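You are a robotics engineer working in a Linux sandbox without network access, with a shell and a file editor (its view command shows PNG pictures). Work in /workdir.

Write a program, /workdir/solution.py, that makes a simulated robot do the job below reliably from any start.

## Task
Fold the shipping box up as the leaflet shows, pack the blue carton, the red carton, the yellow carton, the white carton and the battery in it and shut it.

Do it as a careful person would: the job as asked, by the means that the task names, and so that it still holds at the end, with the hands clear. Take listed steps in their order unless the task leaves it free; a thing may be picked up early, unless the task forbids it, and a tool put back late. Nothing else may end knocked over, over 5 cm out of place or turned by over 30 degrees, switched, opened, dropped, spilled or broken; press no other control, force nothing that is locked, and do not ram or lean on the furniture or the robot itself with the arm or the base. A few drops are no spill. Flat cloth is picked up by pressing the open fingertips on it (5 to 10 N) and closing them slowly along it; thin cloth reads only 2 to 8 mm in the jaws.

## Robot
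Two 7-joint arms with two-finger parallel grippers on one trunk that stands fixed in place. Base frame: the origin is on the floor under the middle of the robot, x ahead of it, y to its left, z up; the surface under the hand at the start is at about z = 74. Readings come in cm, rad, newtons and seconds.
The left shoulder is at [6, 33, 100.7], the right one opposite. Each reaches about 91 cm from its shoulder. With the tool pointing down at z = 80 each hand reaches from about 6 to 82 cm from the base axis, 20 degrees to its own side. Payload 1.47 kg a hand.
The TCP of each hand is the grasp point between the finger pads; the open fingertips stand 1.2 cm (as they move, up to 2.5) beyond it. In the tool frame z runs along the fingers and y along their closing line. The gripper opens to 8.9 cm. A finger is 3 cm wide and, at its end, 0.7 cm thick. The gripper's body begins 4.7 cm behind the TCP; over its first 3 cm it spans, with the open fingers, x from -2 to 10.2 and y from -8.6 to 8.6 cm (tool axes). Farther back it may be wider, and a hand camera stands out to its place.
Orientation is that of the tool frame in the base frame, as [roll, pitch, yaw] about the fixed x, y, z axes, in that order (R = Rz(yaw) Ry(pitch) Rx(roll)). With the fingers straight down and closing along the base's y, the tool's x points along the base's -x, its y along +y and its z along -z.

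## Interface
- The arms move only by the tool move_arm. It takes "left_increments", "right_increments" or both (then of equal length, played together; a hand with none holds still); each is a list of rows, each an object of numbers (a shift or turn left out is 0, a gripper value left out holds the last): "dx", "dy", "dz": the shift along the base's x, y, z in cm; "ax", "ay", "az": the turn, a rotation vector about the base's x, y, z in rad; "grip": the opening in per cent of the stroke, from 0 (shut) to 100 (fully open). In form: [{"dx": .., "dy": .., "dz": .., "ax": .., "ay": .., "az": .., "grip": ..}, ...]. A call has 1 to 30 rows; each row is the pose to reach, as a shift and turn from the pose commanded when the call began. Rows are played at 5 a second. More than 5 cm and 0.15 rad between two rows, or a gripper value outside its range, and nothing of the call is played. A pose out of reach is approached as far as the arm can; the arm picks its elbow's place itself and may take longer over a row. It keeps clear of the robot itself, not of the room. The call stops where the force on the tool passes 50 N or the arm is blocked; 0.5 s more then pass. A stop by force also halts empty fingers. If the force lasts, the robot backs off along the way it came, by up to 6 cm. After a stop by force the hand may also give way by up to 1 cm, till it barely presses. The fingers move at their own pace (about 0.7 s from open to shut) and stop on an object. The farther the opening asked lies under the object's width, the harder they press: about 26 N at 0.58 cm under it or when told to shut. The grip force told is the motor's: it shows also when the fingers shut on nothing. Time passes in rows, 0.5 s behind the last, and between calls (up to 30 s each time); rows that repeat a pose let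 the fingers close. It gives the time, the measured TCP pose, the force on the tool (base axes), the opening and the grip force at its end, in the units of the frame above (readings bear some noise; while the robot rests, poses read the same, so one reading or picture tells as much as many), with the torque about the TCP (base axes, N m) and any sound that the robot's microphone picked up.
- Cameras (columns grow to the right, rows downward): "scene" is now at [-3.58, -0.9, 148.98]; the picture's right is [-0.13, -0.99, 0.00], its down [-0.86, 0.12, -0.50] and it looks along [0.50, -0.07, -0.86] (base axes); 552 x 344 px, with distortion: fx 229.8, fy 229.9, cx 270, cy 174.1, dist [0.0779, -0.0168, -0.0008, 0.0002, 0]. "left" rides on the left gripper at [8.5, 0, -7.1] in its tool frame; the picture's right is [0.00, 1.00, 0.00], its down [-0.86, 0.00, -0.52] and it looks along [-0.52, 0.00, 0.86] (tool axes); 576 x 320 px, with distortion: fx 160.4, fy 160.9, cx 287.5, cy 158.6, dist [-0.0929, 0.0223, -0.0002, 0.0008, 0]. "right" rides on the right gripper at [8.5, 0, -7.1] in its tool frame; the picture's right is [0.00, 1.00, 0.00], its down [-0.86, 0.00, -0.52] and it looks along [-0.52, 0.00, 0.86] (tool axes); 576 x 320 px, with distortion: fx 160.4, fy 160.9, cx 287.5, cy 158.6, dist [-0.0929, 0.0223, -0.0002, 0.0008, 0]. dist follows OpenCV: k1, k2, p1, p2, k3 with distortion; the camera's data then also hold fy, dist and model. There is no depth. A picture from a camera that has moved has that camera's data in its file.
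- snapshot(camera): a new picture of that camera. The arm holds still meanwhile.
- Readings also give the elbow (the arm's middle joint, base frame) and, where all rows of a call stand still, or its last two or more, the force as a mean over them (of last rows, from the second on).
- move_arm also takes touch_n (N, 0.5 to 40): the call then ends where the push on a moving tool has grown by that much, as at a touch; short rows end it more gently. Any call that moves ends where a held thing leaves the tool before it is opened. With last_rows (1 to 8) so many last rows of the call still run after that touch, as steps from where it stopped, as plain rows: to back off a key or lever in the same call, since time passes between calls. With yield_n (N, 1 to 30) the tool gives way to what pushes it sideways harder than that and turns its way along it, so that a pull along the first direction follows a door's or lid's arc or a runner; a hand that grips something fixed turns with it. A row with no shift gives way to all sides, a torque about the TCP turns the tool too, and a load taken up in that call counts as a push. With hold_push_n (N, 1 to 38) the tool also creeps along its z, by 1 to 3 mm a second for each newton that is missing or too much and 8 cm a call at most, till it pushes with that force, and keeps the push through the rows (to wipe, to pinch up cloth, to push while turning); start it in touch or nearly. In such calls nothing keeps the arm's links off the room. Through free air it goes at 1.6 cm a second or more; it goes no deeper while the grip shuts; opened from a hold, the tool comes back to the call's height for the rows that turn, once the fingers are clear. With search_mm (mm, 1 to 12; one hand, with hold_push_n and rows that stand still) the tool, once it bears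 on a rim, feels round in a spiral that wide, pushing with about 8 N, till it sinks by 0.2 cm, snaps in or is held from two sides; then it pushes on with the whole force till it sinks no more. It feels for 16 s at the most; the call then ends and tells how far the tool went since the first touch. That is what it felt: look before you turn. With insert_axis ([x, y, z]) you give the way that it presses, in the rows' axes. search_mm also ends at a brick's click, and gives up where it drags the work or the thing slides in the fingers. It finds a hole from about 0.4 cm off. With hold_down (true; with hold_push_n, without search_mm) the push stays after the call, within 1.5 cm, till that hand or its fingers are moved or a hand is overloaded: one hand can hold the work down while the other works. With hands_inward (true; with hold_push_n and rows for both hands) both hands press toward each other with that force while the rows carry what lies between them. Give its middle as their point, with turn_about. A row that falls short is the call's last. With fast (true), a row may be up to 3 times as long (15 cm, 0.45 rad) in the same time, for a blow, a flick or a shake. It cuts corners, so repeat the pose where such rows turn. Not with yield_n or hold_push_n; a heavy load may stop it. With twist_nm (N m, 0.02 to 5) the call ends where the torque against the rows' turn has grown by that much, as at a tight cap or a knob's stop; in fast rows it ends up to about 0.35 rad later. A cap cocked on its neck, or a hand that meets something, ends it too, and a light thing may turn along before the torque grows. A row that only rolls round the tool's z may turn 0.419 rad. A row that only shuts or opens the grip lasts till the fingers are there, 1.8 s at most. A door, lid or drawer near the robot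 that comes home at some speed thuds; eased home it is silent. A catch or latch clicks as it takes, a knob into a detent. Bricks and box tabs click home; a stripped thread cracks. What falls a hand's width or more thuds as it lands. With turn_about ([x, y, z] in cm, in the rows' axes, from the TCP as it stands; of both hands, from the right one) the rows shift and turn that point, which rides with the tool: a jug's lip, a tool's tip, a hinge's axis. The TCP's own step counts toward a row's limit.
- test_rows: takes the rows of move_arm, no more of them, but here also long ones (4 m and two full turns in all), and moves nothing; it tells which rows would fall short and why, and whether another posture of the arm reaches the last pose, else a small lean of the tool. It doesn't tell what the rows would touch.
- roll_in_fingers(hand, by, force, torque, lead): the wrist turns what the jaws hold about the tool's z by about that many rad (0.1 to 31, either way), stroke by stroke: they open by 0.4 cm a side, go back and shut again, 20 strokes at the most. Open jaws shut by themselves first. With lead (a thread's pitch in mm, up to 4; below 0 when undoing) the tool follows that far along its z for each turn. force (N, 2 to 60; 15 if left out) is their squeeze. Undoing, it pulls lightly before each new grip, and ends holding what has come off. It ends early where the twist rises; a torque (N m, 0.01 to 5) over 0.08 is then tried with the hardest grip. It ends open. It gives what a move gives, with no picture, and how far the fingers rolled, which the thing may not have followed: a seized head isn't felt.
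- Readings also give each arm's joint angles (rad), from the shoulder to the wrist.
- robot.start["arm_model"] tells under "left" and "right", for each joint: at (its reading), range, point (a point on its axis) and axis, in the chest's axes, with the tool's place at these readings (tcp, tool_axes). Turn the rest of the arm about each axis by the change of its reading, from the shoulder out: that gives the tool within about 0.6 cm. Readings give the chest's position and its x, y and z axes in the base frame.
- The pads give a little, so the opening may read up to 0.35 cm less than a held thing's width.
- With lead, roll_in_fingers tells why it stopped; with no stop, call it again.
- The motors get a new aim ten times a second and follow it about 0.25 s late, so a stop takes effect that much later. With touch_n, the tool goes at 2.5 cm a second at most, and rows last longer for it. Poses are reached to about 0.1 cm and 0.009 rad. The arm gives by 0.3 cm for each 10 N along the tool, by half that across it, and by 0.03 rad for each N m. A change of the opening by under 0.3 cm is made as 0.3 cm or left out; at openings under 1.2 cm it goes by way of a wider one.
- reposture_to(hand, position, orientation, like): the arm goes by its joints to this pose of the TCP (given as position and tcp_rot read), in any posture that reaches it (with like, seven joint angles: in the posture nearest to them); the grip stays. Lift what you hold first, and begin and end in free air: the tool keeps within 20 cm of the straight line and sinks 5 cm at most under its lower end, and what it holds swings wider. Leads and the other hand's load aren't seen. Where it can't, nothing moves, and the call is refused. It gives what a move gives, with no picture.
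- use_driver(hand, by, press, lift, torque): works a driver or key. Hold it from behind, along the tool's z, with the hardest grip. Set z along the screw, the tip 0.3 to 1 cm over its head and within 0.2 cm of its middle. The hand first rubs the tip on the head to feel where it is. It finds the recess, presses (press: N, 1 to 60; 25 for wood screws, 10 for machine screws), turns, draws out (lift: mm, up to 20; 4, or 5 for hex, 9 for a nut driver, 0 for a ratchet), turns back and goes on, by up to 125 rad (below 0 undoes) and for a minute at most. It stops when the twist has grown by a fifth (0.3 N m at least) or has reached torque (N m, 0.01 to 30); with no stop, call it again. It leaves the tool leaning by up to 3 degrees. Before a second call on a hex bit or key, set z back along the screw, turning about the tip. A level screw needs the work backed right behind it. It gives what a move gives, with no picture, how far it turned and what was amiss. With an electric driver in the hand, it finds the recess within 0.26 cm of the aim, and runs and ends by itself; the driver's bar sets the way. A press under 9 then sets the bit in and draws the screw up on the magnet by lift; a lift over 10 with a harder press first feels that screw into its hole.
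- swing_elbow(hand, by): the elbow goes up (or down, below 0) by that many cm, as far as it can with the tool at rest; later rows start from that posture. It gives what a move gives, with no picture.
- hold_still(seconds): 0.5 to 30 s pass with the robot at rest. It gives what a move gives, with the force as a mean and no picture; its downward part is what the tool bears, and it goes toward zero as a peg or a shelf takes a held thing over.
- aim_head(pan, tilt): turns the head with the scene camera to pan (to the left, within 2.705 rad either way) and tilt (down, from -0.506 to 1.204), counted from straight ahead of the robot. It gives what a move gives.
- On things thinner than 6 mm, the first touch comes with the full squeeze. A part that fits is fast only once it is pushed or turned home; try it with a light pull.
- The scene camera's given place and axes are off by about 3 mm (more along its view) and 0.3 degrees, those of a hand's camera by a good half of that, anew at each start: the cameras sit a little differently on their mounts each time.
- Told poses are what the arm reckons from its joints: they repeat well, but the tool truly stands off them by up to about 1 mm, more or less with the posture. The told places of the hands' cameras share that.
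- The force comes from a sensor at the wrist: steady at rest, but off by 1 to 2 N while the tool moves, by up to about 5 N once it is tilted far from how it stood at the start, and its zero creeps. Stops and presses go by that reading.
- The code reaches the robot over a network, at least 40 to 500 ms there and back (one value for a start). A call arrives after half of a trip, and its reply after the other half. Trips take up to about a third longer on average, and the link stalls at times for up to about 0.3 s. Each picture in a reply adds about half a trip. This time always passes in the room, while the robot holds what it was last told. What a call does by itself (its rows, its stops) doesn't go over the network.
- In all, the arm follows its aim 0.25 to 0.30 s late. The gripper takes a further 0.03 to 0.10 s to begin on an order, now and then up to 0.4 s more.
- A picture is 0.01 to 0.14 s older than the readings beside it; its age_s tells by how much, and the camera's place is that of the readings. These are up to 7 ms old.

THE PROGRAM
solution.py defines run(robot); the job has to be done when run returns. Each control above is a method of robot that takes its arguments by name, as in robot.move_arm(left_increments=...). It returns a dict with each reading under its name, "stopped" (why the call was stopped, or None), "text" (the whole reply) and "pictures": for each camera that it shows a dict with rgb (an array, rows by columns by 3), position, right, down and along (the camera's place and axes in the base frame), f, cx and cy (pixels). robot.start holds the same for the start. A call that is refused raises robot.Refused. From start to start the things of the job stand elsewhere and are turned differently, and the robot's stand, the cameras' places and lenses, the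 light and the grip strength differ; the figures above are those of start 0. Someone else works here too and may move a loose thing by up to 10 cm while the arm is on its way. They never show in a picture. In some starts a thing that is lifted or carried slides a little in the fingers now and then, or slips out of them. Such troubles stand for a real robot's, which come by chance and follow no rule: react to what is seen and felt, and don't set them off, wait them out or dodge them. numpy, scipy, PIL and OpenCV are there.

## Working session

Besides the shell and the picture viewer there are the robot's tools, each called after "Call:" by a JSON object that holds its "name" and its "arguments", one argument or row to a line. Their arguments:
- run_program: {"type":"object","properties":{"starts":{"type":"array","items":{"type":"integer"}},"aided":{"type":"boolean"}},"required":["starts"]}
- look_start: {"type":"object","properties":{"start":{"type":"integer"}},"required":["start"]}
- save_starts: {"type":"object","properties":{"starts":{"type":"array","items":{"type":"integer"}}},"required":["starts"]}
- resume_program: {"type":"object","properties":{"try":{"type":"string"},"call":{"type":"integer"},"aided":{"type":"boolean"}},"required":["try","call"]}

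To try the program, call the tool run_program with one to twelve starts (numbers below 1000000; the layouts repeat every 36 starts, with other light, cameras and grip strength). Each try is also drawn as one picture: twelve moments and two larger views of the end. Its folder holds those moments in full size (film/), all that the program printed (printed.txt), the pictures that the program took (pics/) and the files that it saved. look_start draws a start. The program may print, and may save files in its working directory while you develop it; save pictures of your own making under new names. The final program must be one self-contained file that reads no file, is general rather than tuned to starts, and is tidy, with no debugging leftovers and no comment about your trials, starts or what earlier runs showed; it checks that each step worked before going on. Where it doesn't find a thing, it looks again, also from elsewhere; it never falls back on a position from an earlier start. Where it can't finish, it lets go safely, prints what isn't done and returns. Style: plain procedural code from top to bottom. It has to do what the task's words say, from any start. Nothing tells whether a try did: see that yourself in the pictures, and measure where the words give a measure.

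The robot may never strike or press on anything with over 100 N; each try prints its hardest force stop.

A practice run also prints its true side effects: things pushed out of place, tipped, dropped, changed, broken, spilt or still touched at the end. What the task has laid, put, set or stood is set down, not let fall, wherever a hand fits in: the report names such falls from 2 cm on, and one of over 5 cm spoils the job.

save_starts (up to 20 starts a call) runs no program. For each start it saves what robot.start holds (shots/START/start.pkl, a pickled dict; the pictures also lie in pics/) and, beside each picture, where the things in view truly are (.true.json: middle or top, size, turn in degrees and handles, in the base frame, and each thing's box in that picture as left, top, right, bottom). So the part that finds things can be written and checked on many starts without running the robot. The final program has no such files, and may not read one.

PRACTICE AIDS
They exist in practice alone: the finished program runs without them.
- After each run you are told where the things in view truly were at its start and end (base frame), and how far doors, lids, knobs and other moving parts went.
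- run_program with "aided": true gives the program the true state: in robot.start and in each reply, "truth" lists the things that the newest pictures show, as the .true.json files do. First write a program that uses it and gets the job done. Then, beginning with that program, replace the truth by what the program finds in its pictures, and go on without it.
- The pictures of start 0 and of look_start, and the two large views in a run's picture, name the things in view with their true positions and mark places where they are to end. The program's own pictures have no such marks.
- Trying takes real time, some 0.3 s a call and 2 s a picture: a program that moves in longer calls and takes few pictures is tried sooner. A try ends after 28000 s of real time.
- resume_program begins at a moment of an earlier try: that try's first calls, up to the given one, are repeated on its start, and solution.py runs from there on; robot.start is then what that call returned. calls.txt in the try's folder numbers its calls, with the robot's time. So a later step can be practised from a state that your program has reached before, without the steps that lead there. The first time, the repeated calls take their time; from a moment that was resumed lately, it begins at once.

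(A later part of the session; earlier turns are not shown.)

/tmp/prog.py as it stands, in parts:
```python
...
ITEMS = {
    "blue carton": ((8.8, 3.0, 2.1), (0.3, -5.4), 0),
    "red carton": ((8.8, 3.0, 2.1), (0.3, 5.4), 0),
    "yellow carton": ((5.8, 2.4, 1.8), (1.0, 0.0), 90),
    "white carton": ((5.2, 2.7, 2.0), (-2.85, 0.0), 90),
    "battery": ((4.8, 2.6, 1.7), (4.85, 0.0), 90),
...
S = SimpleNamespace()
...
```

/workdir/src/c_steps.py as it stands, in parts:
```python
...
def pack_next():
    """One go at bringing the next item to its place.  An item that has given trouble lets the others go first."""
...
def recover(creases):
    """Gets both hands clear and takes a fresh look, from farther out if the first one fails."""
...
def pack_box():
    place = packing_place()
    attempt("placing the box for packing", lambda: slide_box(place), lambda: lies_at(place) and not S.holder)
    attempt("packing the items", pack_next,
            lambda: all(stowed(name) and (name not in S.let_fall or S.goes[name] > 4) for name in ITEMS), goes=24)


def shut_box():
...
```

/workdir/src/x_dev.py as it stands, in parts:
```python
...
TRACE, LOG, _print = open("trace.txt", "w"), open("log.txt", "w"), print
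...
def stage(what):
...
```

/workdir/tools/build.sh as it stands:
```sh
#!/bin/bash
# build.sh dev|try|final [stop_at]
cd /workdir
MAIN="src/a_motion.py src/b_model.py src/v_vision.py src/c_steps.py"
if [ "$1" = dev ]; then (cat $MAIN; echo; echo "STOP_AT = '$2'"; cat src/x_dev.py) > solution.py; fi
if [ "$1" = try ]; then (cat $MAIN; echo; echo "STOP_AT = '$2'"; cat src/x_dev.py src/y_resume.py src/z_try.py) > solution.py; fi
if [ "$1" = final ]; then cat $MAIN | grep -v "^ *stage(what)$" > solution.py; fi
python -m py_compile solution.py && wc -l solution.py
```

```bash
cd /workdir; sed -n 1,430p src/c_steps.py
```

```text
# ---------------------------------------------------------------- holding and moving the box

def brace(s, push=np.zeros(3)):
    """Brings the hand that bears on the box's floor to 27 N down and to the given level push on the card."""
    for _ in range(3):
        error = force(s) + push - 27 * Z
        if np.linalg.norm(error) < 3:
            return
        play({s: shifted(S.aim[s], error / 18)}, step=0.4)


def hold_floor(s):
    """Pins the box to the table with the shut fingers, leaning away from the other hand."""
    rotation = lean(90 * s, 25)
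    play({s: [tip((1.5, 1.8 * s, z), rotation) for z in (10, 7)]})
    play({s: tip((1.5, 1.8 * s, -0.3), rotation)}, touch=8)
    if tip_place(s)[2] > 0.9:
        raise Snag("something lies under the holding hand")
    brace(s)


def hold_side(s):
    """Grips a side wall and holds it upright."""
    upright, inward = lean(), lean(-90 * s, 1.5)
    play({s: [tip((2.5, 9.8 * s, z), upright, 4.6) for z in (10, 6)]})
    if play({s: tip((2.5, 9.8 * s, 3.5), upright, 4.6)}, touch=6):
        raise Snag("the fingers missed the side wall")
    play({s: [tip((2.5, 9.7 * s, z), upright, 4) for z in (2, 1)]
          + [tip((2.5, 9.15 * s, z), inward, gap) for z, gap in ((0.9, 0.8), (0.9, 0), (0.9, 0), (0.55, 0))]})
    if not 0.1 < reading(s, "finger_gap") < 0.7:
        raise Snag("the side wall is not between the fingers")


def hold_front(s, depth=1.9):
    """Grips the finished front wall, leaning away from the other hand."""
    rotation = lean(90 * s, 25, -90 * s)
    grip = np.array([-6.8, 4.5 * s, depth])
    play({s: [tip(grip - back * rotation[:, 2], rotation, 2.6) for back in (9, 6.5 - depth)]})
    if play({s: tip(grip, rotation, 2.6)}, touch=6):
        raise Snag("the fingers missed the front wall")
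    play({s: [tip(grip, rotation, gap) for gap in (1.4, 0, 0)]})
    if not 0.6 < reading(s, "finger_gap") < 1.4:
        raise Snag("the front wall is not between the fingers")


def take_hold(s, hold):
    """Sees to it that hand s holds the box in the given way and that the other hand has looked where the box is."""
    for _ in range(3):
        if S.holder == (s, hold):
            return
        if S.holder:
            let_go()
            look_at_box()
        before = S.box[:2]
        S.holder = s, hold
        hold(s)
        look_at_box()
        if np.hypot(*np.subtract(S.box[:2], before)) > 1.5:
            let_go()
    raise Snag("the box does not stay put")


def let_go():
    """Takes the holding hand off the box."""
    if S.holder:
        s, hold = S.holder
        S.holder = None
        opened = with_gap(S.aim[s], 0 if hold is hold_floor else 2.6)
        play({s: [opened, opened, shifted(opened, 2 * Z), shifted(opened, 8 * Z)]})
        park(s)


def box_path(*places):
    """The holding hand's poses that take the box through these places (x, y, yaw, tilt)."""
    position, rotation, gap = S.aim[S.holder[0]]
    origin, axes = frame(*S.box)
    frames = [frame(*place) for place in places]
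    return [(o + a @ axes.T @ (position - origin), a @ axes.T @ rotation, gap) for o, a in frames]


def move_box(x, y, yaw, tilt=0.0):
    goal = np.array([x, y, yaw, tilt])
    count = int(np.abs((goal - S.box) / [1.2, 1.2, 4, 4]).max()) + 1
    play({S.holder[0]: box_path(*np.linspace(S.box, goal, count + 1)[1:])})
    note_box(goal)


def item_outline(name):
    """Points round the foot of an item, in the base frame."""
    x, y, yaw, size = S.items[name]
    return np.array([[x, y, TABLE] + level(yaw) * i * size[0] / 2 + level(yaw + 90) * j * size[1] / 2
                     for i in (-1, -0.5, 0, 0.5, 1) for j in (-1, 1)])


def loose_outlines():
    loose = [item_outline(name) for name in S.items if not in_box(name)]
    return np.vstack(loose) if loose else np.full((1, 3), 1e3)


def open_spots(shifts):
    """The places, among these shifts, that the box can be slid to and turned at without touching anything."""
    here, things = np.array(S.box[:2]), loose_outlines()[:, :2]
    room = min(13.2, np.linalg.norm(things - here, axis=1).min())
    spots = [here]
    for shift in shifts:
        way = here + np.linspace(0, 1, 8)[:, None] * shift
        in_lane = abs((way[-1] - S.blank[:2]) @ level(S.blank[2] + 90)[:2]) < 10
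        if in_lane and way[-1, 0] > S.table_front + 10 and np.linalg.norm(way[:, None] - things, axis=2).min() >= room:
            spots.append(way[-1])
    return spots


def spots_around():
    return open_spots([np.array([i, j]) for i in range(-12, 13) for j in range(-12, 13) if np.hypot(i, j) <= 12])


def awkwardness(spot):
    """How far a place of the box lies from where both hands work best."""
    return np.hypot(1.5 * (spot[0] - 43), spot[1])


def handy_spot():
    return min(spots_around(), key=awkwardness)


def near_place():
    """A place nearer the robot that the box gets to by sliding along its own length, its flat lid on free table."""
    spots = open_spots([-level(S.box[2])[:2] * way for way in np.arange(2, 10.1, 0.5)])
    return *min(spots, key=lambda spot: abs(spot[0] - 45)), S.box[2]


def draw_near(place):
    take_hold(RIGHT, hold_front)
    move_box(*place)


# ---------------------------------------------------------------- folding

def lift_side(s):
    """Raises the edge of a side that lies flat: one pad pushes on the edge and takes it up by friction."""
    def at(out, z, tilt=6):
        return tip((0, s * (9.15 + out), z), lean(90 * s, tilt), 6, s * V)

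    brace(-s, 4 * s * V)
    # The finger comes down over the card and goes out over the edge, so that it cannot land on a thing beside it.
    play({s: [at(3.3, z) for z in (9, 3, 1.5)] + [at(3.8, 0.9)]})
    unloaded = force(s)[2]
    play({s: [at(6.5, 0.9)] + [at(5.5, z) for z in (0.7, 0.2, -0.15, -0.35)]}, step=1)
    table = -0.35 + np.clip((force(s)[2] - unloaded) / 28, 0, 0.6)
    play({s: [at(4.85, table - 0.3)] + [at(4.1, table - press) for press in (0.35, 0.25, 0.15, 0.1, 0.1)]}, step=1)
    squeeze = 0.75 + np.clip((12 - s * force(s)[1]) / 12, -0.5, 0.6)

    def rising(angle):
        """The pad keeps a little under the edge's arc, leans in under the card and eases its push."""
        out = 4.85 * cosd(angle) - squeeze * np.interp(angle, [10, 30, 50, 72], [1, 0.9, 0.6, 0.45])
        z = table + 4.85 * sind(angle) - np.interp(angle, [0, 25, 50, 72], [0.1, 0.45, 0.4, 0.2])
        return at(out, z, min(33, 6 + 0.6 * angle))

    play({s: [rising(angle) for angle in np.r_[0, 0, 1:15:2, 16:53:4]]})
    lifted = s * force(s)[1] > 1.2
    play({s: [rising(angle) for angle in (57, 62, 67, 72)]})
    play({s: shifted(S.aim[s], 2.5 * s * V + 0.5 * Z)}, step=1)
    if not lifted:
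        raise Snag("the edge slid off the finger")


def fold_side(s):
    """Stands a side wall up.  It is bent far over and held there, since the crease springs back."""
    take_hold(-s, hold_floor)
    if S.fold[f"{HAND[s]} side"] < 22:
        lift_side(s)
    rotation = lean(90 * s, 33)

    def at(angle):
        height = max(0.6, 0.15 + 3.8 * sind(angle) - 0.5 * cosd(angle))
        return tip((0, s * (9.15 + 3.8 * cosd(angle) + 0.5 * sind(angle)), height), rotation)

    play({s: [tip((0, 16.8 * s, 4.5), rotation), tip((0, 15 * s, 1.7), rotation), tip((0, 14.3 * s, 0.7), rotation)]
          + [at(angle) for angle in np.linspace(15, 151, 15)]}, step=2.5)
    wait(6)
    play({s: [at(angle) for angle in (139, 127, 114, 100, 90, 80, 70)] + [tip((0, 14 * s, 9), rotation)]}, step=2.5)
    S.fold[f"{HAND[s]} side"] = 82


def fold_ear(s, end):
    """Swings an ear (end -1: front, +1: back) into the box and pinches it toward its side wall to set the crease."""
    take_hold(-s, hold_floor if end < 0 else hold_front)
    inner = -s * V
    wall = 9.2 + 2.5 * cosd(min(90, S.fold[f"{HAND[s]} side"]))

    def at(angle, z=2.6, aside=0):
        u = 8.32 + 4.2 * cosd(angle) + 0.15 * sind(angle)
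        v = wall - 4.2 * sind(angle) + 0.15 * cosd(angle) + (0.9 if angle < 90 else 0) + aside
        return tip((end * u, s * v, z), lean(180, max(0, 12 * end * cosd(min(angle, 90)))), 6.5, inner)

    def pinch(gap, z=2.6):
        return tip((end * 1.6, s * (9.3 - gap), z), lean(), gap, inner)

    play({s: [at(0, 9, 1.6), at(0, 6, 1.6)]})
    if play({s: at(0, aside=1.6)}, touch=6):
        raise Snag("a finger came down on something")
    play({s: [at(angle) for angle in np.linspace(0, 115, 12)] + [pinch(4.5), pinch(3), pinch(1.7)]}, step=2.5)
    wait(3)
    # The ear slips off the inner finger while the outer one still backs the side wall.
    play({s: [pinch(3.6), shifted(pinch(4), -2.4 * end * U)]
          + [shifted(pinch(4, z), 1.2 * s * V - 2.4 * end * U) for z in (2.6, 9)]}, step=2.5)
    S.fold[f"{HAND[s]} {'front' if end < 0 else 'back'} ear"] = 96


def top_hinge(wall, top=0):
    """The crease between the wall's top and the inner wall, with the front wall and its top at these angles."""
    return np.array([-7.15, 0, 0.15]) + 4.82 * slope(180 - wall) + 0.69 * slope(180 - wall - top)


def at_front(s, point, tilt, gap=0.0, finger=None):
    """Jaws across the front wall, the wrist tilted toward the robot by that much and a little off the other hand."""
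    rotation = turn(V, -tilt) @ lean(90 * s, 12, 90 * s)
    return tip(point + 1.2 * s * V + 0.3 * slope(90 + tilt), rotation, gap, finger)


def lift_front(s):
    """Raises the front wall by its free edge.  If it lies flat, the box is tipped back so that a pad gets under that."""
    take_hold(-s, hold_side)
    place, start = S.box[:3], S.fold["front wall"] + (S.fold["wall top"] + S.fold["inner wall"]) / 2

    def at(angle, radius=10.1):
        tilt, edge = min(18, 90 - angle) - S.box[3], np.array([-7.15, 0, 0.15]) + radius * slope(180 - angle)
        return at_front(s, edge - 2.2 * slope(90 + tilt), tilt, 8.5, -U)

    if start < 25:
        move_box(*place, -10)
        play({s: [shifted(at(start - 8, 13), 8 * Z), at(start - 8, 13)]})
        play({s: [at(angle) for angle in np.linspace(start - 8, 25, 9)]}, step=1)
        tilts, lifting = np.linspace(-10, 0, 6)[1:], []
        lowering = box_path(*[(*place, tilt) for tilt in tilts])
        for tilt, angle in zip(tilts, np.linspace(30, 50, 5)):
            S.box = *place, tilt
            lifting.append(at(angle))
        play({s: lifting, -s: lowering})
    else:
        start = min(start, 60) - 10
        play({s: [shifted(at(start, 13), 8 * Z), at(start, 13)] + [at(angle) for angle in np.linspace(start, 50, 6)]})
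    play({s: [at(angle) for angle in (56, 62, 68, 74)] + [at(80, 9.8), at(86, 9.6)]})
    crease_inner_wall(s)


def crease_inner_wall(s):
    """Grips the raised inner wall and takes the front wall down again under it, which sets the crease between them."""
    def at(wall, bend, gap=0, up=0):
        point = top_hinge(wall) + (1.7 + up) * slope(180 - wall - bend)
        return at_front(s, point, 90 - wall - bend, gap, -U if gap > 3 else None)

    play({s: [at(86, 0, gap) for gap in (8.5, 3.1, 0.8, 0, 0)]})
    if not 0.1 < reading(s, "finger_gap") < 0.7:
        raise Snag("the inner wall is not between the fingers")
    play({s: [at(*angles) for angles in np.linspace((86, 0), (30, 62), 9)]})
    wait(1)
    play({s: [at(*angles) for angles in np.linspace((30, 62), (42, 28), 5)] + [at(42, 28, 3), at(42, 28, 3, 6)]})
    S.fold.update({"front wall": 40, "wall top": 1, "inner wall": 25})


def pinch_front(s, tilt):
    """Shut fingers on the doubled front wall, the outer one at the same place whatever the tilt."""
    return with_gap(at_front(s, np.array([-7.3, 0, 1.9]), tilt, 0.96 + max(0, tilt) / 30, -U), 0)


def shear_front(s):
    """Rocks the shut fingers, which takes the inner wall down along the ears and so turns the wall's top over."""
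    play({s: [pinch_front(s, tilt) for tilt in (-3, -6, -9, -9, -5, 0, 0)]})


def fold_front(s):
    """Pushes the front wall upright, rolls its inner half over the ears and presses the tabs into the floor."""
    take_hold(-s, hold_side)
    start = min(S.fold["front wall"], 88), S.fold["wall top"] + S.fold["inner wall"]

    def on_inner_wall(wall, bend, tilt, off=0.0):
        """Where the tip of the inner finger's pad is when that finger bears on the inner wall."""
        angle = wall + bend - 90
        return (top_hinge(wall, np.interp(bend, [45, 95, 130, 165], [10, 50, 50, 20])) + 3.2 * slope(90 - angle)
                + (0.15 + off + max(0, 0.7 * cosd(angle + tilt))) * slope(180 - angle))

    def push(wall, bend, off=0.0):
        tilt = np.interp(bend, [50, 80], [18, 4])
        return at_front(s, on_inner_wall(wall, bend, tilt, off), tilt)

    def roll(bend):
        """The inner finger takes the inner wall round, and the outer one comes down behind the front wall."""
        tilt = np.interp(bend, [125, 160], [4, 17])
        point = on_inner_wall(np.interp(bend, [80, 100, 140, 165], [89, 87, 87, 89]), bend, tilt)
        behind = np.interp(bend, [105, 120, 145, 165], [-9, -7.9, -7.8, -7.5])
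        return at_front(s, point, tilt, (point[0] - behind) / cosd(tilt), U)

    def prop(wall, gap=8.5, off=0.0):
        """The outer finger's pad bears on the front wall, just under its top."""
        return at_front(s, np.array([-7.3 - off, 0, 0.15]) + 4.8 * slope(180 - wall), 24, gap, -U)

    if start[1] < 68:
        # An open finger folds when it is pushed from behind, so the fingers stay shut until they press straight down.
        upright = 89, max(45, start[1])
        way = np.r_[np.linspace(start, upright, 9), np.linspace(upright, (89, 80), 6)[1:]]
        play({s: [shifted(push(*start, 2), 6 * Z), push(*start, 2)] + [push(*angles) for angles in way]})
        play({s: roll(80)}, step=0.3)
        play({s: [roll(bend) for bend in range(85, 116, 5)]})
    else:
        # An inner wall that is bent over already would only fold further under a push.
        play({s: [shifted(prop(start[0], off=2), 8 * Z), prop(start[0], off=2)]
              + [prop(wall) for wall in np.linspace(start[0], 89, 10)]})
        play({s: [prop(89, 4.4), roll(115)]}, step=0.3)
    for last in (135, 150, 165):
        # The free ear may stick under the inner wall; easing off and coming again lets it slide home.
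        play({s: [roll(bend) for bend in range(last - 15, last + 1, 5)]})
        for _ in range(3):
            if np.linalg.norm(force(s)) > (last - 90) / 3:
                play({s: [roll(last - back) for back in (8, 16, 24, 16, 8, 0)]})
        if np.linalg.norm(force(s)) > 32:
            raise Snag("the inner wall jams")
    play({s: [pinch_front(s, tilt) for tilt in (17, 17, 17, 14, 11, 8, 5, 2, 0, 0)]})
    for _ in range(2):
        if reading(s, "finger_gap") > 1.05:
            shear_front(s)
    if not 0.7 < reading(s, "finger_gap") < 1.25:
        raise Snag("the inner wall is not down against the front wall")
    seat_tabs(s)


def seat_tabs(s):
    """While hand s pinches the doubled front wall, the other presses on its top until both tabs click home."""
    other, pinch = -s, S.aim[s]
    rotation = lean(90 * other, 35)
    opened = with_gap(S.aim[other], 3.1)
    S.holder = None
    play({other: [opened, shifted(opened, 8 * Z), tip((-3, 8.5 * other, 10), rotation)]
          + [tip((-6.6, 6.5 * other, z), rotation) for z in (8, 6.5, 5.8, 5.4)]})
    for _ in range(12):
        lack = 36 - np.linalg.norm(force(other))
        if locked():
            break
        if lack > 3:
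            play({other: shifted(S.aim[other], -min(0.4, lack / 45) * Z)}, step=0.2)
        else:
            shear_front(s)
    play({s: shifted(pinch, -0.8 * Z)}, step=0.2)
    play({s: [with_gap(shifted(pinch, -0.5 * Z), 1.3)] * 2 + [with_gap(pinch, 3.1), with_gap(shifted(pinch, 8 * Z), 3.1)]})
    play({other: [tip((-6.6, 6.5 * other, z), rotation) for z in (4.8, 5.6, 9)]})


def lid_hinge(wall):
    """The crease between the back wall, at this angle, and the lid."""
    return np.array([7.15, 0, 0.15]) + 4.8 * slope(wall)


def raise_back(s):
    """Tips the box so that a finger gets under the lid, sets it down again and pushes the back wall upright."""
    take_hold(-s, hold_front)
    move_box(*S.box[:3], 20)
    move_box(*handy_spot(), -20 * -s, 20)
    flat = (*S.box[:3], 0.0)
    lowering = box_path(*[(*flat[:3], tilt) for tilt in (15, 10, 5, 0)])
    S.box = flat

    def at(angle):
        tilt = np.interp(angle, [36, 60], [50, 72])
        height = 0.15 + 11.3 * sind(angle) - (2.3 * cosd(tilt) + 1.1) / sind(tilt)
        return tip((8.75 + 11.3 * cosd(angle), 10.5 * s, height), lean(90 * s, tilt))

    play({s: [tip((17.5, 20 * s, 11), lean(90 * s, 50)), tip((17.5, 16 * s, 4.5), lean(90 * s, 50)), at(34)]}, step=3)
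    play({s: [at(angle) for angle in (34, 36, 40, 45)], -s: lowering})
    play({s: [at(angle) for angle in np.linspace(50, 97, 9)]})
    wait(4)
    play({s: [at(angle) for angle in np.linspace(90, 50, 5)] + [tip((16, 19 * s, 10), lean(90 * s, 65))]})
    S.fold["back wall"] = 42


def in_plane(out, along, skew, flip):
    """Tool rotation that lies in a panel's plane and comes in from its edge `out`, skewed toward `along`."""
    z = -(cosd(skew) * out + sind(skew) * along)
    x = flip * (sind(skew) * out - cosd(skew) * along)
    return np.array([x, np.cross(z, x), z]).T


def crease(s, at, first, last, rest):
    """Grips a panel of the lid by its faces, bends it from the first angle to the last and eases it back to rest."""
    play({s: [at(first, 7, 10), at(first, 7), at(first, 0.8), at(first), at(first)]})
    if not 0.1 < reading(s, "finger_gap") < 1.2:
        play({s: [at(first, 7), at(first, 7, 10)]})
        raise Snag("the card is not between the fingers")
    play({s: [at(angle) for angle in np.linspace(first, last, int((last - first) / 7.5) + 2)[1:]]})
    wait(2)
    play({s: [at(angle) for angle in np.linspace(last, rest, 5)[1:]] + [at(rest, 3), at(rest, 3, 8)]})


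def fold_flap(s):
    take_hold(-s, hold_front)
    face_lid(s)
    lid = S.fold["back wall"] + S.fold["lid"]
    hinge = lid_hinge(S.fold["back wall"]) + 13.3 * slope(lid) + 5.2 * s * V

    def at(angle, gap=0, back=0):
        rotation = in_plane(s * V, slope(lid + angle), 30, 1)
        return tip(hinge + 2.1 * slope(lid + angle) - back * rotation[:, 2], rotation, gap)

    crease(s, at, max(15, S.fold["lid flap"]), 112, 62)
    S.fold["lid flap"] = 63


def fold_wing(s):
    take_hold(-s, hold_front)
    face_lid(s)
    lid = S.fold["back wall"] + S.fold["lid"]
    hinge = lid_hinge(S.fold["back wall"]) + 8.6 * slope(lid) + 8.76 * s * V

    def at(angle, gap=0, back=0):
        out = s * V * cosd(angle) + slope(lid + 90) * sind(angle)
        rotation = in_plane(out, slope(lid), 20, -1)
        return tip(hinge + 1.3 * out - back * rotation[:, 2], rotation, gap)

    crease(s, at, max(20, S.fold[f"{HAND[s]} lid wing"]), 104, 58)
    S.fold[f"{HAND[s]} lid wing"] = 58


def face_lid(s):
    """Turns the box so that the lid comes within easy reach of hand s."""
    if abs(S.box[2] - 20 * s) > 8:
        move_box(*handy_spot(), 20 * s)
        look_at_box()


# ---------------------------------------------------------------- packing
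```

```bash
cd /workdir; sed -n 431,860p src/c_steps.py
```

```text
def hand_points(pose):
    """Points on the outside of the fingers, the gripper, its camera and the wrist, in the base frame."""
    position, rotation, gap = pose
    finger = ((0, 0), (0, 0.7), (2, 0), (2, 1.2), (3.5, 1.3), (5, 2.8), (6, 3.7), (7.5, 4.2), (9, 4.2))
    points = [(x, side * (gap / 2 + out), -back) for back, out in finger for x in (-1.45, 0, 1.45) for side in (-1, 1)]
    points += [(x, y, -7.2) for x in (-3, 0, 3) for y in (-4, -2, 0, 2, 4)]
    points += [(x, y, z) for x, z in ((5, -8), (7.3, -7.5), (9.3, -8.5), (11.2, -10), (10, -13)) for y in (-3, 0, 3)]
    points += [(5 * cosd(a), 5 * sind(a), -back) for a in range(0, 360, 45) for back in (13, 18, 24, 30)]
    return position + fingertip(rotation, gap) + np.array(points) @ rotation.T


def grip_pose(point, camera, tilt, gap, back=0.0):
    """Fingers round a thing that stands at a point (base frame), leaning away from the camera's bearing."""
    rotation = lean(camera + 180, tilt, camera)
    fingers = point + Z * (0.5 + 1.1 * sind(tilt)) - back * rotation[:, 2]
    return fingers - fingertip(rotation, gap), rotation, gap


def unwound(s, point, camera):
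    """The camera's bearing counted so that it stays within the wrist's range, and how far it turns the wrist."""
    outward = bearing(point - shoulder(s))
    return outward + wrap(camera - outward), abs(wrap(camera - outward))


def choose_grip(s, name, heights):
    """The easiest grip on an item that the arm reaches without touching anything else."""
    x, y, yaw, size = S.items[name]
    point, options = np.array([x, y, TABLE + ground(x, y)]), []
    for skew in (0, -15, 15, -30, 30) + ((-75, 75, 90) if size[0] < 6.5 else ()):
        lengthwise = abs(skew) > 45
        width = size[0] if lengthwise else size[1]
        off = abs(wrap(skew, 90))
        span = width * cosd(off) + size[1] * sind(off) if lengthwise else width / cosd(off) + 2.9 * sind(off) / cosd(off)
        for slack in (2.0, 1.0):
            gap = min(span + slack, STROKE - 0.1)
            for flip in (0, 180):
                camera, winding = unwound(s, point, yaw + skew + flip)
                for tilt in (0, 14, 28, 42) if winding < 135 else ():
                    pose = grip_pose(point, camera, tilt, gap)
                    direct = not lengthwise and tilt < 30
                    cost = (off / 15 + tilt / 14 + winding / 120 + (2 - slack) + 5 * (not direct)
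                            + 5 * max(0, overreach(s, pose)) + 4 * collisions(heights, hand_points(pose)))
                    options.append((cost, SimpleNamespace(point=point, camera=camera, tilt=tilt, gap=gap, width=width,
                                                          direct=direct)))
    return min(options, key=lambda option: option[0])[1]


def swing(start, end, tilt, gap, back=0.0):
    """Way points from one (point, camera bearing) to another, turning the wrist the way the bearings say."""
    count = int(abs(end[1] - start[1]) / 45) + 1
    return [grip_pose(start[0] + (end[0] - start[0]) * k, start[1] + (end[1] - start[1]) * k, tilt, gap, back)
            for k in np.arange(1, count + 1) / count]


def camera_bearing(s):
    return unwound(s, S.aim[s][0], bearing(S.aim[s][1][:, 0]))[0]


def pick(s, name, grip):
    """Closes the fingers on an item, after a last look from just above it."""
    point = np.array([*S.items[name][:2], grip.point[2]])
    start = S.aim[s][0] * [1, 1, 0] + Z * (TABLE + 16), camera_bearing(s)
    above = point + 15 * Z - level(grip.camera) * 6 * sind(grip.tilt)
    play({s: swing(start, (above, grip.camera), grip.tilt, grip.gap)
          + [grip_pose(point, grip.camera, grip.tilt, grip.gap, 6)]})
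    x, y, yaw, _ = S.items[name]
    if not look_at_item(s, name):
        S.items.pop(name, None)
        raise Snag(f"the {name} is not under the hand")
    if np.hypot(S.items[name][0] - x, S.items[name][1] - y) > 1.5 or abs(wrap(S.items[name][2] - yaw, 180)) > 20:
        raise Snag(f"the {name} has moved")
    grip.point = np.array([*S.items[name][:2], point[2]])
    grip.camera += wrap(S.items[name][2] - yaw, 180)
    play({s: [grip_pose(grip.point, grip.camera, grip.tilt, grip.gap, back) for back in (5, 3)]})
    if play({s: grip_pose(grip.point, grip.camera, grip.tilt, grip.gap)}, touch=5):
        # The item may lie on another one: it is then gripped at the height that the fingers have got to.
        grip.point[2] = TABLE + tip_place(s)[2] - 0.2
    near = grip_pose(grip.point, grip.camera, grip.tilt, grip.width + 0.3)
    play({s: [near, with_gap(near, 0), with_gap(near, 0)]}, step=0.1)
    if not ITEMS[name][0][2] - 0.5 < reading(s, "finger_gap") < grip.width + 0.5:
        play({s: [with_gap(near, grip.gap)] * 2})
        raise Snag(f"the {name} is not between the fingers")
    grip.width = reading(s, "finger_gap")


def carry(s, grip, goal, camera):
    """Takes the gripped item round the lid and over the walls to a point, and sets it down there."""
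    start, end = to_box(grip.point), to_box(goal)
    side = np.sign(start[1]) if abs(start[1]) > 6 else s
    corners = []
    if start[0] > 4 and abs(start[1]) < 21 and np.abs(start[:2]).max() > 10:
        corners.append((start[0], 21 * side, 0))
    if start[0] > 4 and np.abs(start[:2]).max() > 10 and abs(end[1]) < 10:
        corners.append((2, 21 * side, 0))
    way = [grip.point] + [to_base(corner) for corner in corners]
    if not corners:
        way.append((grip.point + goal) / 2)
    clear = 7.2 * Z
    poses = [grip_pose(grip.point + Z, grip.camera, grip.tilt, grip.width)]
    poses += [grip_pose(point + clear, grip.camera, grip.tilt, grip.width) for point in way]
    poses += swing((way[-1] + clear, grip.camera), (goal + clear, camera), grip.tilt, grip.width)
    poses = [with_gap(pose, 0) for pose in poses]
    try:
        play({s: poses}, carrying=True)
        lower(s, grip, goal, camera)
    except Snag:
        if reading(s, "finger_gap") > 1:
            # An item that is still between the fingers goes back to where it lay, by the way it came.
            nearest = 1 + np.argmin([np.linalg.norm(pose[0] - S.aim[s][0]) for pose in poses[1:]])
            play({s: poses[nearest:0:-1]}, carrying=True)
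            lower(s, grip, grip.point, grip.camera)
            release(s)
        raise
    release(s)


def lower(s, grip, goal, camera):
    """Lowers the gripped item until it touches the ground."""
    if reading(s, "finger_gap") < 1:
        raise Snag("the item has slipped from the fingers")
    for height, step in ((3, 1.5), (-0.05, 0.4)):
        if play({s: with_gap(grip_pose(goal + height * Z, camera, grip.tilt, grip.width), 0)}, step, 3, carrying=True):
            break
    if tip_place(s)[2] > goal[2] - TABLE + 1.9 + 1.1 * sind(grip.tilt):
        raise Snag("the item does not go down at its place")


def release(s):
    position, rotation, gap = with_gap(S.aim[s], reading(s, "finger_gap") + 0.7)
    play({s: [(position - back * rotation[:, 2], rotation, gap) for back in (0, 0, 2, 8)]})


def free_spot(s, name, grip, heights):
    """A bare place on the table, well within reach, where an item can be set down to be gripped anew."""
    spots = [grip.point + (i, j, 0) for i in range(-20, 21, 2) for j in range(-20, 21, 2)]

    def cost(point):
        upright = grip_pose(point, 0, 0, 0)
        beside = abs(to_box(point)[1]) < 17 or to_box(point)[1] * s < 0
        return (np.linalg.norm(point - grip.point) / 10 + max(0, overreach(s, upright) + 2) + 10 * beside
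                + 10 * (point[0] < S.table_front + 6) + max(0, 9 - elbow_room(heights, point)))

    return min(spots, key=cost) * [1, 1, 0] + TABLE * Z


def in_place(name):
    """Whether an item lies in the box where it leaves room for the others."""
    if not stowed(name):
        return False
    _, place, direction = ITEMS[name]
    x, y, yaw, _ = S.items[name]
    off = np.abs(to_box((x, y, TABLE))[:2] - place) / ((1.2, 0.7) if direction == 0 else (0.7, 1.2))
    return off.max() < 1 and abs(wrap(yaw - S.box[2] - direction, 180)) < 12


def stowed(name):
    """Whether an item lies in the box and out of the way of the lid's wings and flap."""
    if not in_box(name):
        return False
    u, v, _ = to_box(item_outline(name)).T
    return u.min() > -5.7 and u.max() < 7.3 and np.abs(v).max() < 8.4


def clearance(place, points):
    """How far points on the table lie from the box and from under its open lid."""
    origin, axes = frame(*place)
    u, v, _ = ((points - origin) @ axes).T
    return np.hypot(np.maximum(np.abs(u - 7.3) - 14.7, 0), np.maximum(np.abs(v) - np.where(u > 8, 11, 9.4), 0)).min()


def packing_place():
    """Where both hands reach into the box and it leaves room round the items that are still to be packed."""
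    things = loose_outlines()

    def cost(place):
        far = max(overreach(s, grip_pose(frame(*place)[0] + 5 * level(place[2]), 0, 0, 0)) for s in HAND)
        return awkwardness(place) / 10 + abs(place[2]) / 15 + max(0, 7 - clearance(place, things)) + 3 * max(0, far)

    return min(((*spot, yaw) for spot in spots_around() for yaw in range(-40, 41, 5)), key=cost)


def hold_packed(s):
    hold_front(s, 3.2)


def lies_at(place):
    return np.hypot(place[0] - S.box[0], place[1] - S.box[1]) < 2 and abs(place[2] - S.box[2]) < 6


def slide_box(place):
    take_hold(RIGHT, hold_packed if any(map(in_box, ITEMS)) else hold_front)
    move_box(*place)
    let_go()


def pack_next():
    """One go at bringing the next item to its place.  An item that has given trouble lets the others go first."""
    name = min((name for name in ITEMS if not in_place(name) or name in S.let_fall), key=lambda name: S.goes[name] // 3)
    S.goes[name] += 1
    find_items()
    if name not in S.items:
        raise Snag(f"the {name} is nowhere to be seen")
    if not in_box(name) and clearance(S.box, item_outline(name)) < 3 and not lies_at(packing_place()):
        slide_box(packing_place())
        return
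    point = np.array([*S.items[name][:2], TABLE])
    v = to_box(point)[1]
    s = int(np.sign(v)) if abs(v) > 10 else LEFT if point[1] > S.box[1] else RIGHT
    if in_box(name):
        s = RIGHT if ITEMS[name][1][1] < 0 or name == "yellow carton" else LEFT
    watch(s, point)
    look_at_item(s, name)
    if name not in S.items or np.hypot(*(S.items[name][:2] - point[:2])) > 4:
        raise Snag(f"the {name} is not where it was thought to be")
    if in_place(name) and name not in S.let_fall:
        return
    heights = height_map(name)
    grip = choose_grip(s, name, heights)
    pick(s, name, grip)
    if grip.direct:
        _, place, direction = ITEMS[name]
        goal = to_base((*place, 0.3))
        camera = unwound(s, goal, S.box[2] - s * direction)[0]
    else:
        goal = free_spot(s, name, grip, heights)
        camera = unwound(s, goal, S.box[2] - 90 * s if grip.tilt < 30 else grip.camera)[0]
    del S.items[name]
    S.let_fall.add(name)
    carry(s, grip, goal, camera)
    S.let_fall.remove(name)
    S.items[name] = (goal[0], goal[1], camera + (90 if grip.width > 4 else 0), ITEMS[name][0])
    if not look_at_item(s, name):
        S.items.pop(name, None)
        raise Snag(f"the {name} is not where it was set down")


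# ---------------------------------------------------------------- shutting

def cradle(s, wall, lid, out, ahead, gap, back=0.0, shift=(0, 0, 0)):
    """Half-open fingers straddling the crease between lid and wing: one behind the lid, one outside the wing."""
    wrist = np.array([0, sind(35) * s, cosd(35)])
    y = np.array([-0.6, 0.66 * s, -0.46])
    y -= wrist * (y @ wrist)
    y /= np.linalg.norm(y)
    x = np.cross(y, wrist) * np.sign(np.cross(y, wrist)[0])
    rotation = np.array([x, np.cross(x, wrist), -wrist]).T
    wing = lid_hinge(wall) + 9.5 * slope(wall + lid) + ahead * slope(wall + lid + 90) + (8.76 + out) * s * V + shift
    return tip(wing + 1.45 * x - gap / 2 * y + back * wrist, rotation, gap)


def shut_wings():
    """Both hands raise the lid, squeeze its wings in and lower them between the side walls."""
    def both(path, step=4.0):
        play({s: path(s) for s in HAND}, step)

    def sag(lid):
        return np.interp(lid, [15, 55], [0, -0.4]), 0, np.interp(lid, [0, 8, 25, 50], [0, -0.25, -0.25, 0])

    start = S.fold["back wall"] + S.fold["lid"] - 9
    both(lambda s: [cradle(s, start, 0, 1.7, 0, 3, back) for back in (9, 0)])
    both(lambda s: [cradle(s, wall, 0, 1.7, 1.65 * (wall - start) / (90 - start), 3)
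                    for wall in np.linspace(start, 90, 7)[1:]], 2)
    both(lambda s: [cradle(s, 90, 2, *squeeze) for squeeze in
                    ((1.0, 1.75, 3.2), (0.5, 2.1, 3.8), (-0.1, 2.4, 4.2), (-0.4, 2.4, 4.2))])
    for angles in ((8, 14, 20), (26, 32, 38), (44, 50, 56, 62)):
        both(lambda s: [cradle(s, 90, lid, -0.4, 2.4, 4.2, shift=sag(lid)) for lid in angles])
        if max(np.linalg.norm(force(s)) for s in HAND) > 12:
            both(lambda s: [cradle(s, 90, lid, 1.0, 2.4, 4.2) for lid in (angles[0], angles[0] / 2, 0)])
            raise Snag("a wing stands on a wall")
    both(lambda s: [cradle(s, 90, 62, 1.0, 2.4, 4.2, back, sag(62)) for back in (0, 10)])
    S.fold.update({"back wall": 90, "lid": 57, "left lid wing": 90, "right lid wing": 90})


def tuck_flap(s):
    """Bends the flap in behind the front wall and presses the lid home, while the other hand backs the box."""
    other, camera, v = -s, -90 * s, 2.5 * s
    backing, start = lean(90 * other, 25), S.fold["back wall"] + S.fold["lid"] - 90

    def on_flap(lid, flap, radius, up=0):
        point = lid_hinge(90) + 13.3 * slope(90 + lid) + radius * slope(90 + lid + flap) + 0.15 * slope(lid + flap)
        return tip(point + v * V + up * Z, lean(180, 30, camera), 3.4, -U)

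    play({other: [tip(point, backing) for point in ((11, 12 * other, 14), (11, 4 * other, 7), (10.5, 2 * other, 3),
                                                    (8.5, 2 * other, 3))],
          s: [on_flap(start, 45, 3, 8)] + [on_flap(start, 45, 3, 5)] * 3})
    play({s: [on_flap(start, *bend) for bend in ((45, 3), (65, 3), (80, 2.8), (95, 2.6), (105, 2.5), (112, 2.5))]
          + [on_flap(lid, 112, 2.4) for lid in np.linspace(start, 75, 6)[1:]]})
    u = tip_place(s, U)[0]

    def on_lid(z, tilt=0, gap=5.6):
        return tip((u, v, z), lean(180, tilt, camera), gap, U)

    play({s: [on_lid(7.1, 24, 3.8), on_lid(6.7, 15, 4.4), on_lid(6.2, 8, 5.2), on_lid(5.6)]})
    for z in (5.2, 4.9, 4.75):
        play({s: on_lid(z)}, step=0.2)
        if force(s)[2] > 6:
            break
    wait(2)
    play({s: on_lid(10), other: tip((11, 2 * other, 3), backing)})
    play({other: tip((11, 6 * other, 11), backing)})
    S.fold.update({"lid": 90, "lid flap": 90})


# ---------------------------------------------------------------- the job

def attempt(what, action, done, *creases, goes=5):
    """Does a step until a look at the box, and at the creases that the step bends, shows that it has worked."""
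    for _ in range(goes):
        if done():
            return
        stage(what)
        try:
            action()
            park(*free_hands())
            look_at_box(*creases)
        except (Snag, S.robot.Refused) as snag:
            print(f"{what}: {snag}")
            recover(creases)
    if not done():
        raise Stuck(what)


def recover(creases):
    """Gets both hands clear and takes a fresh look, from farther out if the first one fails."""
    for aside in (0, 6):
        try:
            back_off()
            park(LEFT, RIGHT)
            play({s: shifted(park_pose(s), aside * (s * V + Z)) for s in HAND})
            look_at_box(*creases)
            return
        except (Snag, S.robot.Refused) as snag:
            print(f"looking again: {snag}")


def back_off():
    """Opens the fingers and draws the hands back along their own axes, the holding hand last."""
    last, S.holder = S.holder[0] if S.holder else RIGHT, None
    for s in (-last, last):
        for _ in range(3):
            position, rotation, _ = S.aim[s]
            gap = reading(s, "finger_gap")
            gap = min(STROKE, gap + 2) if gap > 0.1 else 0
            way = np.clip(TABLE + 18 - position[2], 0, 9)
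            try:
                play({s: [(position, rotation, gap)] * 2 + [(position - way * rotation[:, 2], rotation, gap)]}, step=2)
                break
            except Snag:
                continue
    S.box = *S.box[:3], 0.0


def folded(panel, angle):
    return lambda: S.fold[panel] > angle


def strain_at_front(s):
    """How hard it is for hand s to work the front wall, camera outward, while the other hand holds its side."""
    winding = unwound(s, to_base((0, 0, 0)), S.box[2] + 90 * s)[1]
    return winding + 20 * max(0, overreach(-s, tip((2.5, -9.15 * s, 1), lean())) + 2)


def fold(panel, action, angle):
    attempt(f"folding the {panel}", action, folded(panel, angle), [panel])


def fold_box():
    first, front = min(HAND, key=strain_at_front), FRONT[:3]
    for s in (first, -first):
        fold(f"{HAND[s]} side", lambda: fold_side(s), 66)
    for s in (-first, first):
        fold(f"{HAND[s]} front ear", lambda: fold_ear(s, -1), 72)
    attempt("raising the front wall", lambda: lift_front(first), folded("inner wall", 12), front)
    attempt("locking the front wall", lambda: fold_front(first), locked, front)
    place = near_place()
    attempt("drawing the box near", lambda: draw_near(place), lambda: lies_at(place))
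    for s in (LEFT, RIGHT):
        fold(f"{HAND[s]} back ear", lambda: fold_ear(s, 1), 72)
    fold("back wall", lambda: raise_back(RIGHT), 30)
    fold("lid flap", lambda: fold_flap(RIGHT), 45)
    for s in (RIGHT, LEFT):
        fold(f"{HAND[s]} lid wing", lambda: fold_wing(s), 42)


def pack_box():
    place = packing_place()
    attempt("placing the box for packing", lambda: slide_box(place), lambda: lies_at(place) and not S.holder)
    attempt("packing the items", pack_next,
            lambda: all(stowed(name) and (name not in S.let_fall or S.goes[name] > 4) for name in ITEMS), goes=24)


def shut_box():
    place = (*handy_spot(), 0)
    attempt("squaring the box", lambda: slide_box(place),
            lambda: abs(S.box[2]) < 8 and awkwardness(S.box) < awkwardness(place) + 3)
    lid, wings = ["back wall", "lid"], [[f"{side} lid wing"] for side in HAND.values()]
    attempt("lowering the wings into the box", shut_wings, folded("lid", 40), lid, *wings)
    attempt("tucking in the flap", lambda: tuck_flap(LEFT), lambda: S.fold["lid"] > 82 and S.fold["lid flap"] > 70,
            ["lid", "lid flap"])


def begin(robot):
    S.robot, S.reply = robot, robot.start
    S.aim = {s: (*measured(s), min(STROKE, reading(s, "finger_gap"))) for s in HAND}
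    S.holder, S.clicks, S.items, S.let_fall, S.goes = None, 0, {}, set(), dict.fromkeys(ITEMS, 0)
    S.box, S.fold, S.blank = (MAP_X.mean(), MAP_Y.mean(), 0.0, 0.0), dict.fromkeys(PANELS, 0.0), None
    S.mount, S.mat_colour = dict.fromkeys(("scene", *HAND.values())), {}
    S.table_front, S.mat_edge, S.free = -np.inf, -np.inf, np.zeros((len(LEVELS), *MAP_X.shape), bool)


def run(robot):
    begin(robot)
    to_do = ["folding the box", "packing it", "shutting it"]
    try:
        attempt("finding the blank", survey, lambda: S.blank is not None)
        for phase in (fold_box, pack_box, shut_box):
            phase()
            to_do.pop(0)
        print("Done: the box is folded, packed and shut.")
    except Stuck as step:
        recover([])
        missing = [name for name in ITEMS if not stowed(name)]
        print(f"Gave up at {step}.  Not done: {', '.join(to_do)}.  Not in the box: {', '.join(missing) or 'nothing'}.")
```

```bash
cd /workdir; cat src/x_dev.py src/z_try.py; cat tools/res.sh tools/inc.sh; ls runs | tail -30
```

```text
# ---------------------------------------------------------------- development only: truth and logging
import pickle, sys, traceback, time
np.set_printoptions(precision=1, suppress=True, linewidth=200)
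D = SimpleNamespace(n=0, tag="", lo=None, hi=None, shots=[], box=None, fold={}, items={}, stop_at=STOP_AT)
TRACE, LOG, _print = open("trace.txt", "w"), open("log.txt", "w"), print


def print(*a):
    _print(*a, file=LOG, flush=True)
    _print("#", *a, file=TRACE, flush=True)
    if str(a[0]).startswith(("Not", "Done")):
        _print(*a)


class Logged:
    def __init__(self, robot):
        self.r, self.start, self.Refused, self.calls = robot, robot.start, robot.Refused, 0

    def __getattr__(self, name):
        def call(**kw):
            self.calls += 1
            try:
                r = getattr(self.r, name)(**kw)
            except self.Refused as e:
                print("   REFUSED", name, e)
                raise
            if name == "snapshot":
                D.shots.append((r["pictures"], r.get("truth", []), {k: v for k, v in S.reply.items() if k not in ("pictures", "truth")}))
                return r
            who = sys._getframe(2)
            for l in r["text"].split("\n"):
                if not l.startswith(("t:", "stops so", "left_", "right_", "chest", "head", "truth")) and "joints allow" not in l and "as was asked" not in l:
                    print("   NOTE c%d %s: %s" % (self.calls, who.f_code.co_name, l.split("; the commanded")[0][:200]))
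            q = np.array([r[h + "_joint angles"] for h in ("left", "right")])
            D.lo, D.hi = (q, q) if D.lo is None else (np.minimum(D.lo, q), np.maximum(D.hi, q))
            S.reply = r
            TRACE.write("c%d t%.0f %s/%s " % (self.calls, r["t"], who.f_code.co_name, who.f_lineno) + " | ".join(
                "%s g%.2f F%s q%s" % (tip_place(s), reading(s, "finger_gap"), force(s), np.array(reading(s, "joint angles"))) for s in HAND) + "\n")
            TRACE.flush()
            return r
        return call


def take_truth():
    T = []
    for _, truth, _ in D.shots:
        T += truth.get("things", truth) if isinstance(truth, dict) else truth
    D.fold, D.box, D.items = {}, None, []
    for t in T:
        if "now" in t and t["name"].startswith("shipping box"):
            D.fold[t["name"][13:]] = t["now"]
        elif t["name"] == "shipping box":
            D.box = (t["centre"][0], t["centre"][1], wrap(t["yaw"] + 90), 0.0)
        elif t["name"] in ("carton", "battery"):
            D.items.append((*t["centre"], t["yaw"], max(t["size"])))
    return T


def state():
    return pickle.dumps({k: v for k, v in vars(S).items() if k not in ("robot", "reply", "free", "holder")} | dict(holder=S.holder and (S.holder[0], S.holder[1].__name__)))


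def item_error(name):
    near = [t for t in D.items if t[4] == ITEMS[name][0][0]]
    if name not in S.items:
        return "%s:?" % name[:3]
    if not near:
        return ""
    t = min(near, key=lambda t: np.hypot(t[0] - S.items[name][0], t[1] - S.items[name][1]))
    return "%s:%.1f/%.0f" % (name[:3], np.hypot(t[0] - S.items[name][0], t[1] - S.items[name][1]), wrap(S.items[name][2] - t[3], 180))


def traced(name):
    real = globals()[name]

    def call(*a):
        D.shots, before, failed = [], state(), True
        try:
            result = real(*a)
            failed = False
            return result
        finally:
            T = take_truth()
            D.n += 1
            pickle.dump(dict(kind=name, args=a, tag=D.tag, shots=D.shots, before=before, after=state(), call=S.robot.calls, failed=failed), open("look%03d.pkl" % D.n, "wb"))
            short = lambda k: "".join(w[0] for w in k.split()) if "flap" not in k else "flap"
            if name == "look_at_item":
                print("   L%d" % D.n, a[1], *([to_box((*S.items[a[1]][:2], 74))[:2], "%.0f" % wrap(S.items[a[1]][2] - S.box[2], 180)] if a[1] in S.items else []), item_error(a[1]))
            else:
                errors = [e for e in map(item_error, ITEMS) if e and (e[-1] == "?" or float(e[4:7].strip("/")) > 0.6)]
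                print("   L%d box %.1f %.1f %.0f" % (D.n, *S.box[:3]), "err %.2f %.2f %.1f" % tuple(np.subtract(S.box, D.box)[:3]) if D.box else "",
                      *["%s=%.0f%s" % (short(k), v, "(%.0f)" % D.fold[k] if abs(D.fold.get(k, v) - v) > 3 and k not in ("wall top", "inner wall") or abs(D.fold.get(k, v) - v) > 15 else "") for k, v in S.fold.items()
                        if abs(v) > 3 and v not in (90, 96) or abs(D.fold.get(k, v) - v) > 15], *errors)
    globals()[name] = call


for _name in ("survey", "look_at_box", "look_at_item"):
    traced(_name)


def stage(what):
    if D.lo is not None and np.abs([D.lo, D.hi]).max() > 2.95:
        print("      q", " ".join("%s%d:%.1f..%.1f" % ("lr"[i], j + 1, D.lo[i, j], D.hi[i, j]) for i in (0, 1) for j in range(7) if D.hi[i, j] > 2.95 or D.lo[i, j] < -2.95))
    D.tag, D.lo = what, None
    print("== %s  (call %d, t=%.0f)" % (what, S.robot.calls, S.reply["t"]))
    pickle.dump((state(), np.packbits(S.free)), open("state%03d.pkl" % S.robot.calls, "wb"))
    if D.stop_at and D.stop_at in what:
        raise KeyError("test over")


_run = run


def run(robot):
    try:
        _run(Logged(robot))
    except Exception:
        if "test over" not in repr(sys.exc_info()[1]):
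            print(traceback.format_exc())
        print("Not finished: CRASH", repr(sys.exc_info()[1]))
    print("   cpu %.0f" % time.process_time())


def side_truth(s):
    D.shots = []
    S.robot.snapshot(camera="scene")
    take_truth()
    return D.fold.get(f"{HAND[s]} side", np.nan), to_box((*D.box[:2], 74))[:2] if D.box else ""


def trial():
    s = RIGHT
    take_hold(-s, hold_floor)
    def at(radius, z, angle=0):
        point = (0, s * (9.15 + radius * cosd(angle)), z + radius * sind(angle))
        return tip(point, lean(90 * s, 6 + angle / 3), 6, s * V)

    brace(-s, 4 * s * V)
    play({s: [at(3.3, z) for z in (9, 3, 1.5)] + [at(3.8, 0.9)]})
    unloaded = force(s)[2]
    play({s: [at(6.5, 0.9)] + [at(5.5, z) for z in (0.7, 0.2, -0.15, -0.35)]}, step=1)
    table = -0.35 + np.clip((force(s)[2] - unloaded) / 28, 0, 0.6)
    play({s: [at(4.85, table - 0.3)] + [at(4.1, table - press) for press in (0.35, 0.25, 0.15, 0.1, 0.1)]}, step=1)
    squeeze = 0.75 + np.clip((12 - s * force(s)[1]) / 12, -0.5, 0.6)
    _print("squeeze", squeeze, table)

    def rising(angle):
        edge = 4.85 * cosd(angle) - squeeze * np.interp(angle, [10, 30, 50, 72], [1, 0.9, 0.6, 0.45])
        height = table - 0.1 + 4.85 * sind(angle) - np.interp(angle, [0, 25, 50, 72], [0, 0.35, 0.3, 0.1])
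        return tip((0, s * (9.15 + edge), height), lean(90 * s, min(33, 6 + 0.6 * angle)), 6, s * V)
    for angles in ((0, 0), (1, 3, 5, 7), (9, 11, 13, 16), (20, 24), (28, 32), (36, 40), (44, 48), (52, 57), (62, 67, 72)):
        play({s: [rising(a) for a in angles]})
        _print(angles[-1], tip_place(s, s * V), "g%.2f" % reading(s, "finger_gap"), force(s), force(-s), *side_truth(s))
#!/bin/bash
# res.sh DIR CALL ["stop-at"]: builds a program that goes on from a saved stage with src/z_try.py
cd /workdir
python - "$1" "$2" <<'P'
import sys,zlib,base64
raw=open('runs/%s/state%03d.pkl'%(sys.argv[1],int(sys.argv[2])),'rb').read()
open('src/y_resume.py','w').write('''

import zlib, base64
SAVED = %r


def run(robot):
    begin(Logged(robot))
    st, free = pickle.loads(zlib.decompress(base64.b64decode(SAVED)))
    vars(S).update(pickle.loads(st))
    S.holder = S.holder and (S.holder[0], globals()[S.holder[1]])
    S.free = np.unpackbits(free)[:len(LEVELS) * MAP_X.size].reshape(len(LEVELS), *MAP_X.shape) > 0
    try:
        trial()
    except Exception:
        if "test over" not in repr(sys.exc_info()[1]):
            _print(traceback.format_exc()[-700:])


def peek(tag="", s=None):
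    D.shots = []
    for c in ("scene", "left", "right"):
        S.robot.snapshot(camera=c)
    take_truth()
    f = {k: D.fold.get(k, np.nan) for k in PANELS}
    _print("%%s fw%%.0f wt%%.0f iw%%.0f s%%.0f/%%.0f e%%.0f/%%.0f d%%s" %% (tag, *[f[k] for k in FRONT],
           np.r_[to_box((*D.box[:2], 74))[:2], D.box[2] - S.box[2]] if D.box else ""), *([tip_place(s), "g%%.2f" %% reading(s, "finger_gap"), force(s)] if s else []))
'''%base64.b64encode(zlib.compress(raw)).decode())
P
tools/build.sh try "$3"
#!/bin/bash
# inc.sh RUN: incidents in the logs of a dev run
for d in runs/$1_start*; do echo "--- $d"; grep -v "^==\|^   L[0-9]\|^      q\|^   cpu\|^Done\|click, click\|fold_ear: stopped in row.*left the tool" $d/log.txt | cut -c1-210; grep "^==" $d/log.txt | sed 's/  (call.*//' | uniq -c | awk '$1>1 && !($1==5 && $3=="packing")'; done
075_start48
075_start52
075_start56
075_start61
075_start67
075_start70
080_start205
080_start215
080_start218
080_start222
080_start235
080_start240
080_start243
080_start249
080_start266
080_start268
080_start272
080_start46
081_start100
081_start102
081_start104
081_start75
081_start76
081_start79
081_start83
081_start85
081_start87
081_start89
081_start90
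081_start93
```

```bash
cd /workdir; grep "^==" runs/081_start75/log.txt; grep "^==" runs/081_start76/log.txt | head -12
```

```text
== finding the blank  (call 0, t=0)
== folding the left side  (call 19, t=32)
== folding the right side  (call 39, t=78)
== folding the right front ear  (call 64, t=127)
== folding the left front ear  (call 72, t=147)
== raising the front wall  (call 92, t=182)
== locking the front wall  (call 114, t=222)
== drawing the box near  (call 137, t=267)
== folding the left back ear  (call 146, t=280)
== folding the right back ear  (call 154, t=298)
== folding the back wall  (call 172, t=335)
== folding the lid flap  (call 182, t=358)
== folding the right lid wing  (call 190, t=382)
== folding the left lid wing  (call 198, t=403)
== placing the box for packing  (call 218, t=443)
== packing the items  (call 225, t=455)
== packing the items  (call 241, t=481)
== packing the items  (call 257, t=508)
== packing the items  (call 273, t=535)
== packing the items  (call 289, t=563)
== squaring the box  (call 305, t=597)
== lowering the wings into the box  (call 317, t=618)
== tucking in the flap  (call 328, t=637)
== finding the blank  (call 0, t=0)
== folding the left side  (call 19, t=31)
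== folding the right side  (call 39, t=74)
== folding the right front ear  (call 64, t=120)
== folding the left front ear  (call 73, t=141)
== raising the front wall  (call 93, t=173)
== raising the front wall  (call 116, t=211)
== locking the front wall  (call 133, t=245)
== drawing the box near  (call 157, t=290)
== folding the left back ear  (call 166, t=302)
== folding the right back ear  (call 174, t=320)
== folding the back wall  (call 193, t=355)
```

```bash
cd /workdir; cat > src/z_try.py <<'E'


def trial():
    good = ITEMS["blue carton"]
    ITEMS["blue carton"] = (good[0], (0.3, -9.2), 0)
    stage("put back test")
    try:
        pack_next()
    except Snag as snag:
        _print("snag:", snag)
        recover([])
    _print(S.items, S.let_fall)
    ITEMS["blue carton"] = good
    pack_box()
    shut_box()
    _print("Done")
E
tools/res.sh 081_start75 225
```

```text
1858 solution.py
```

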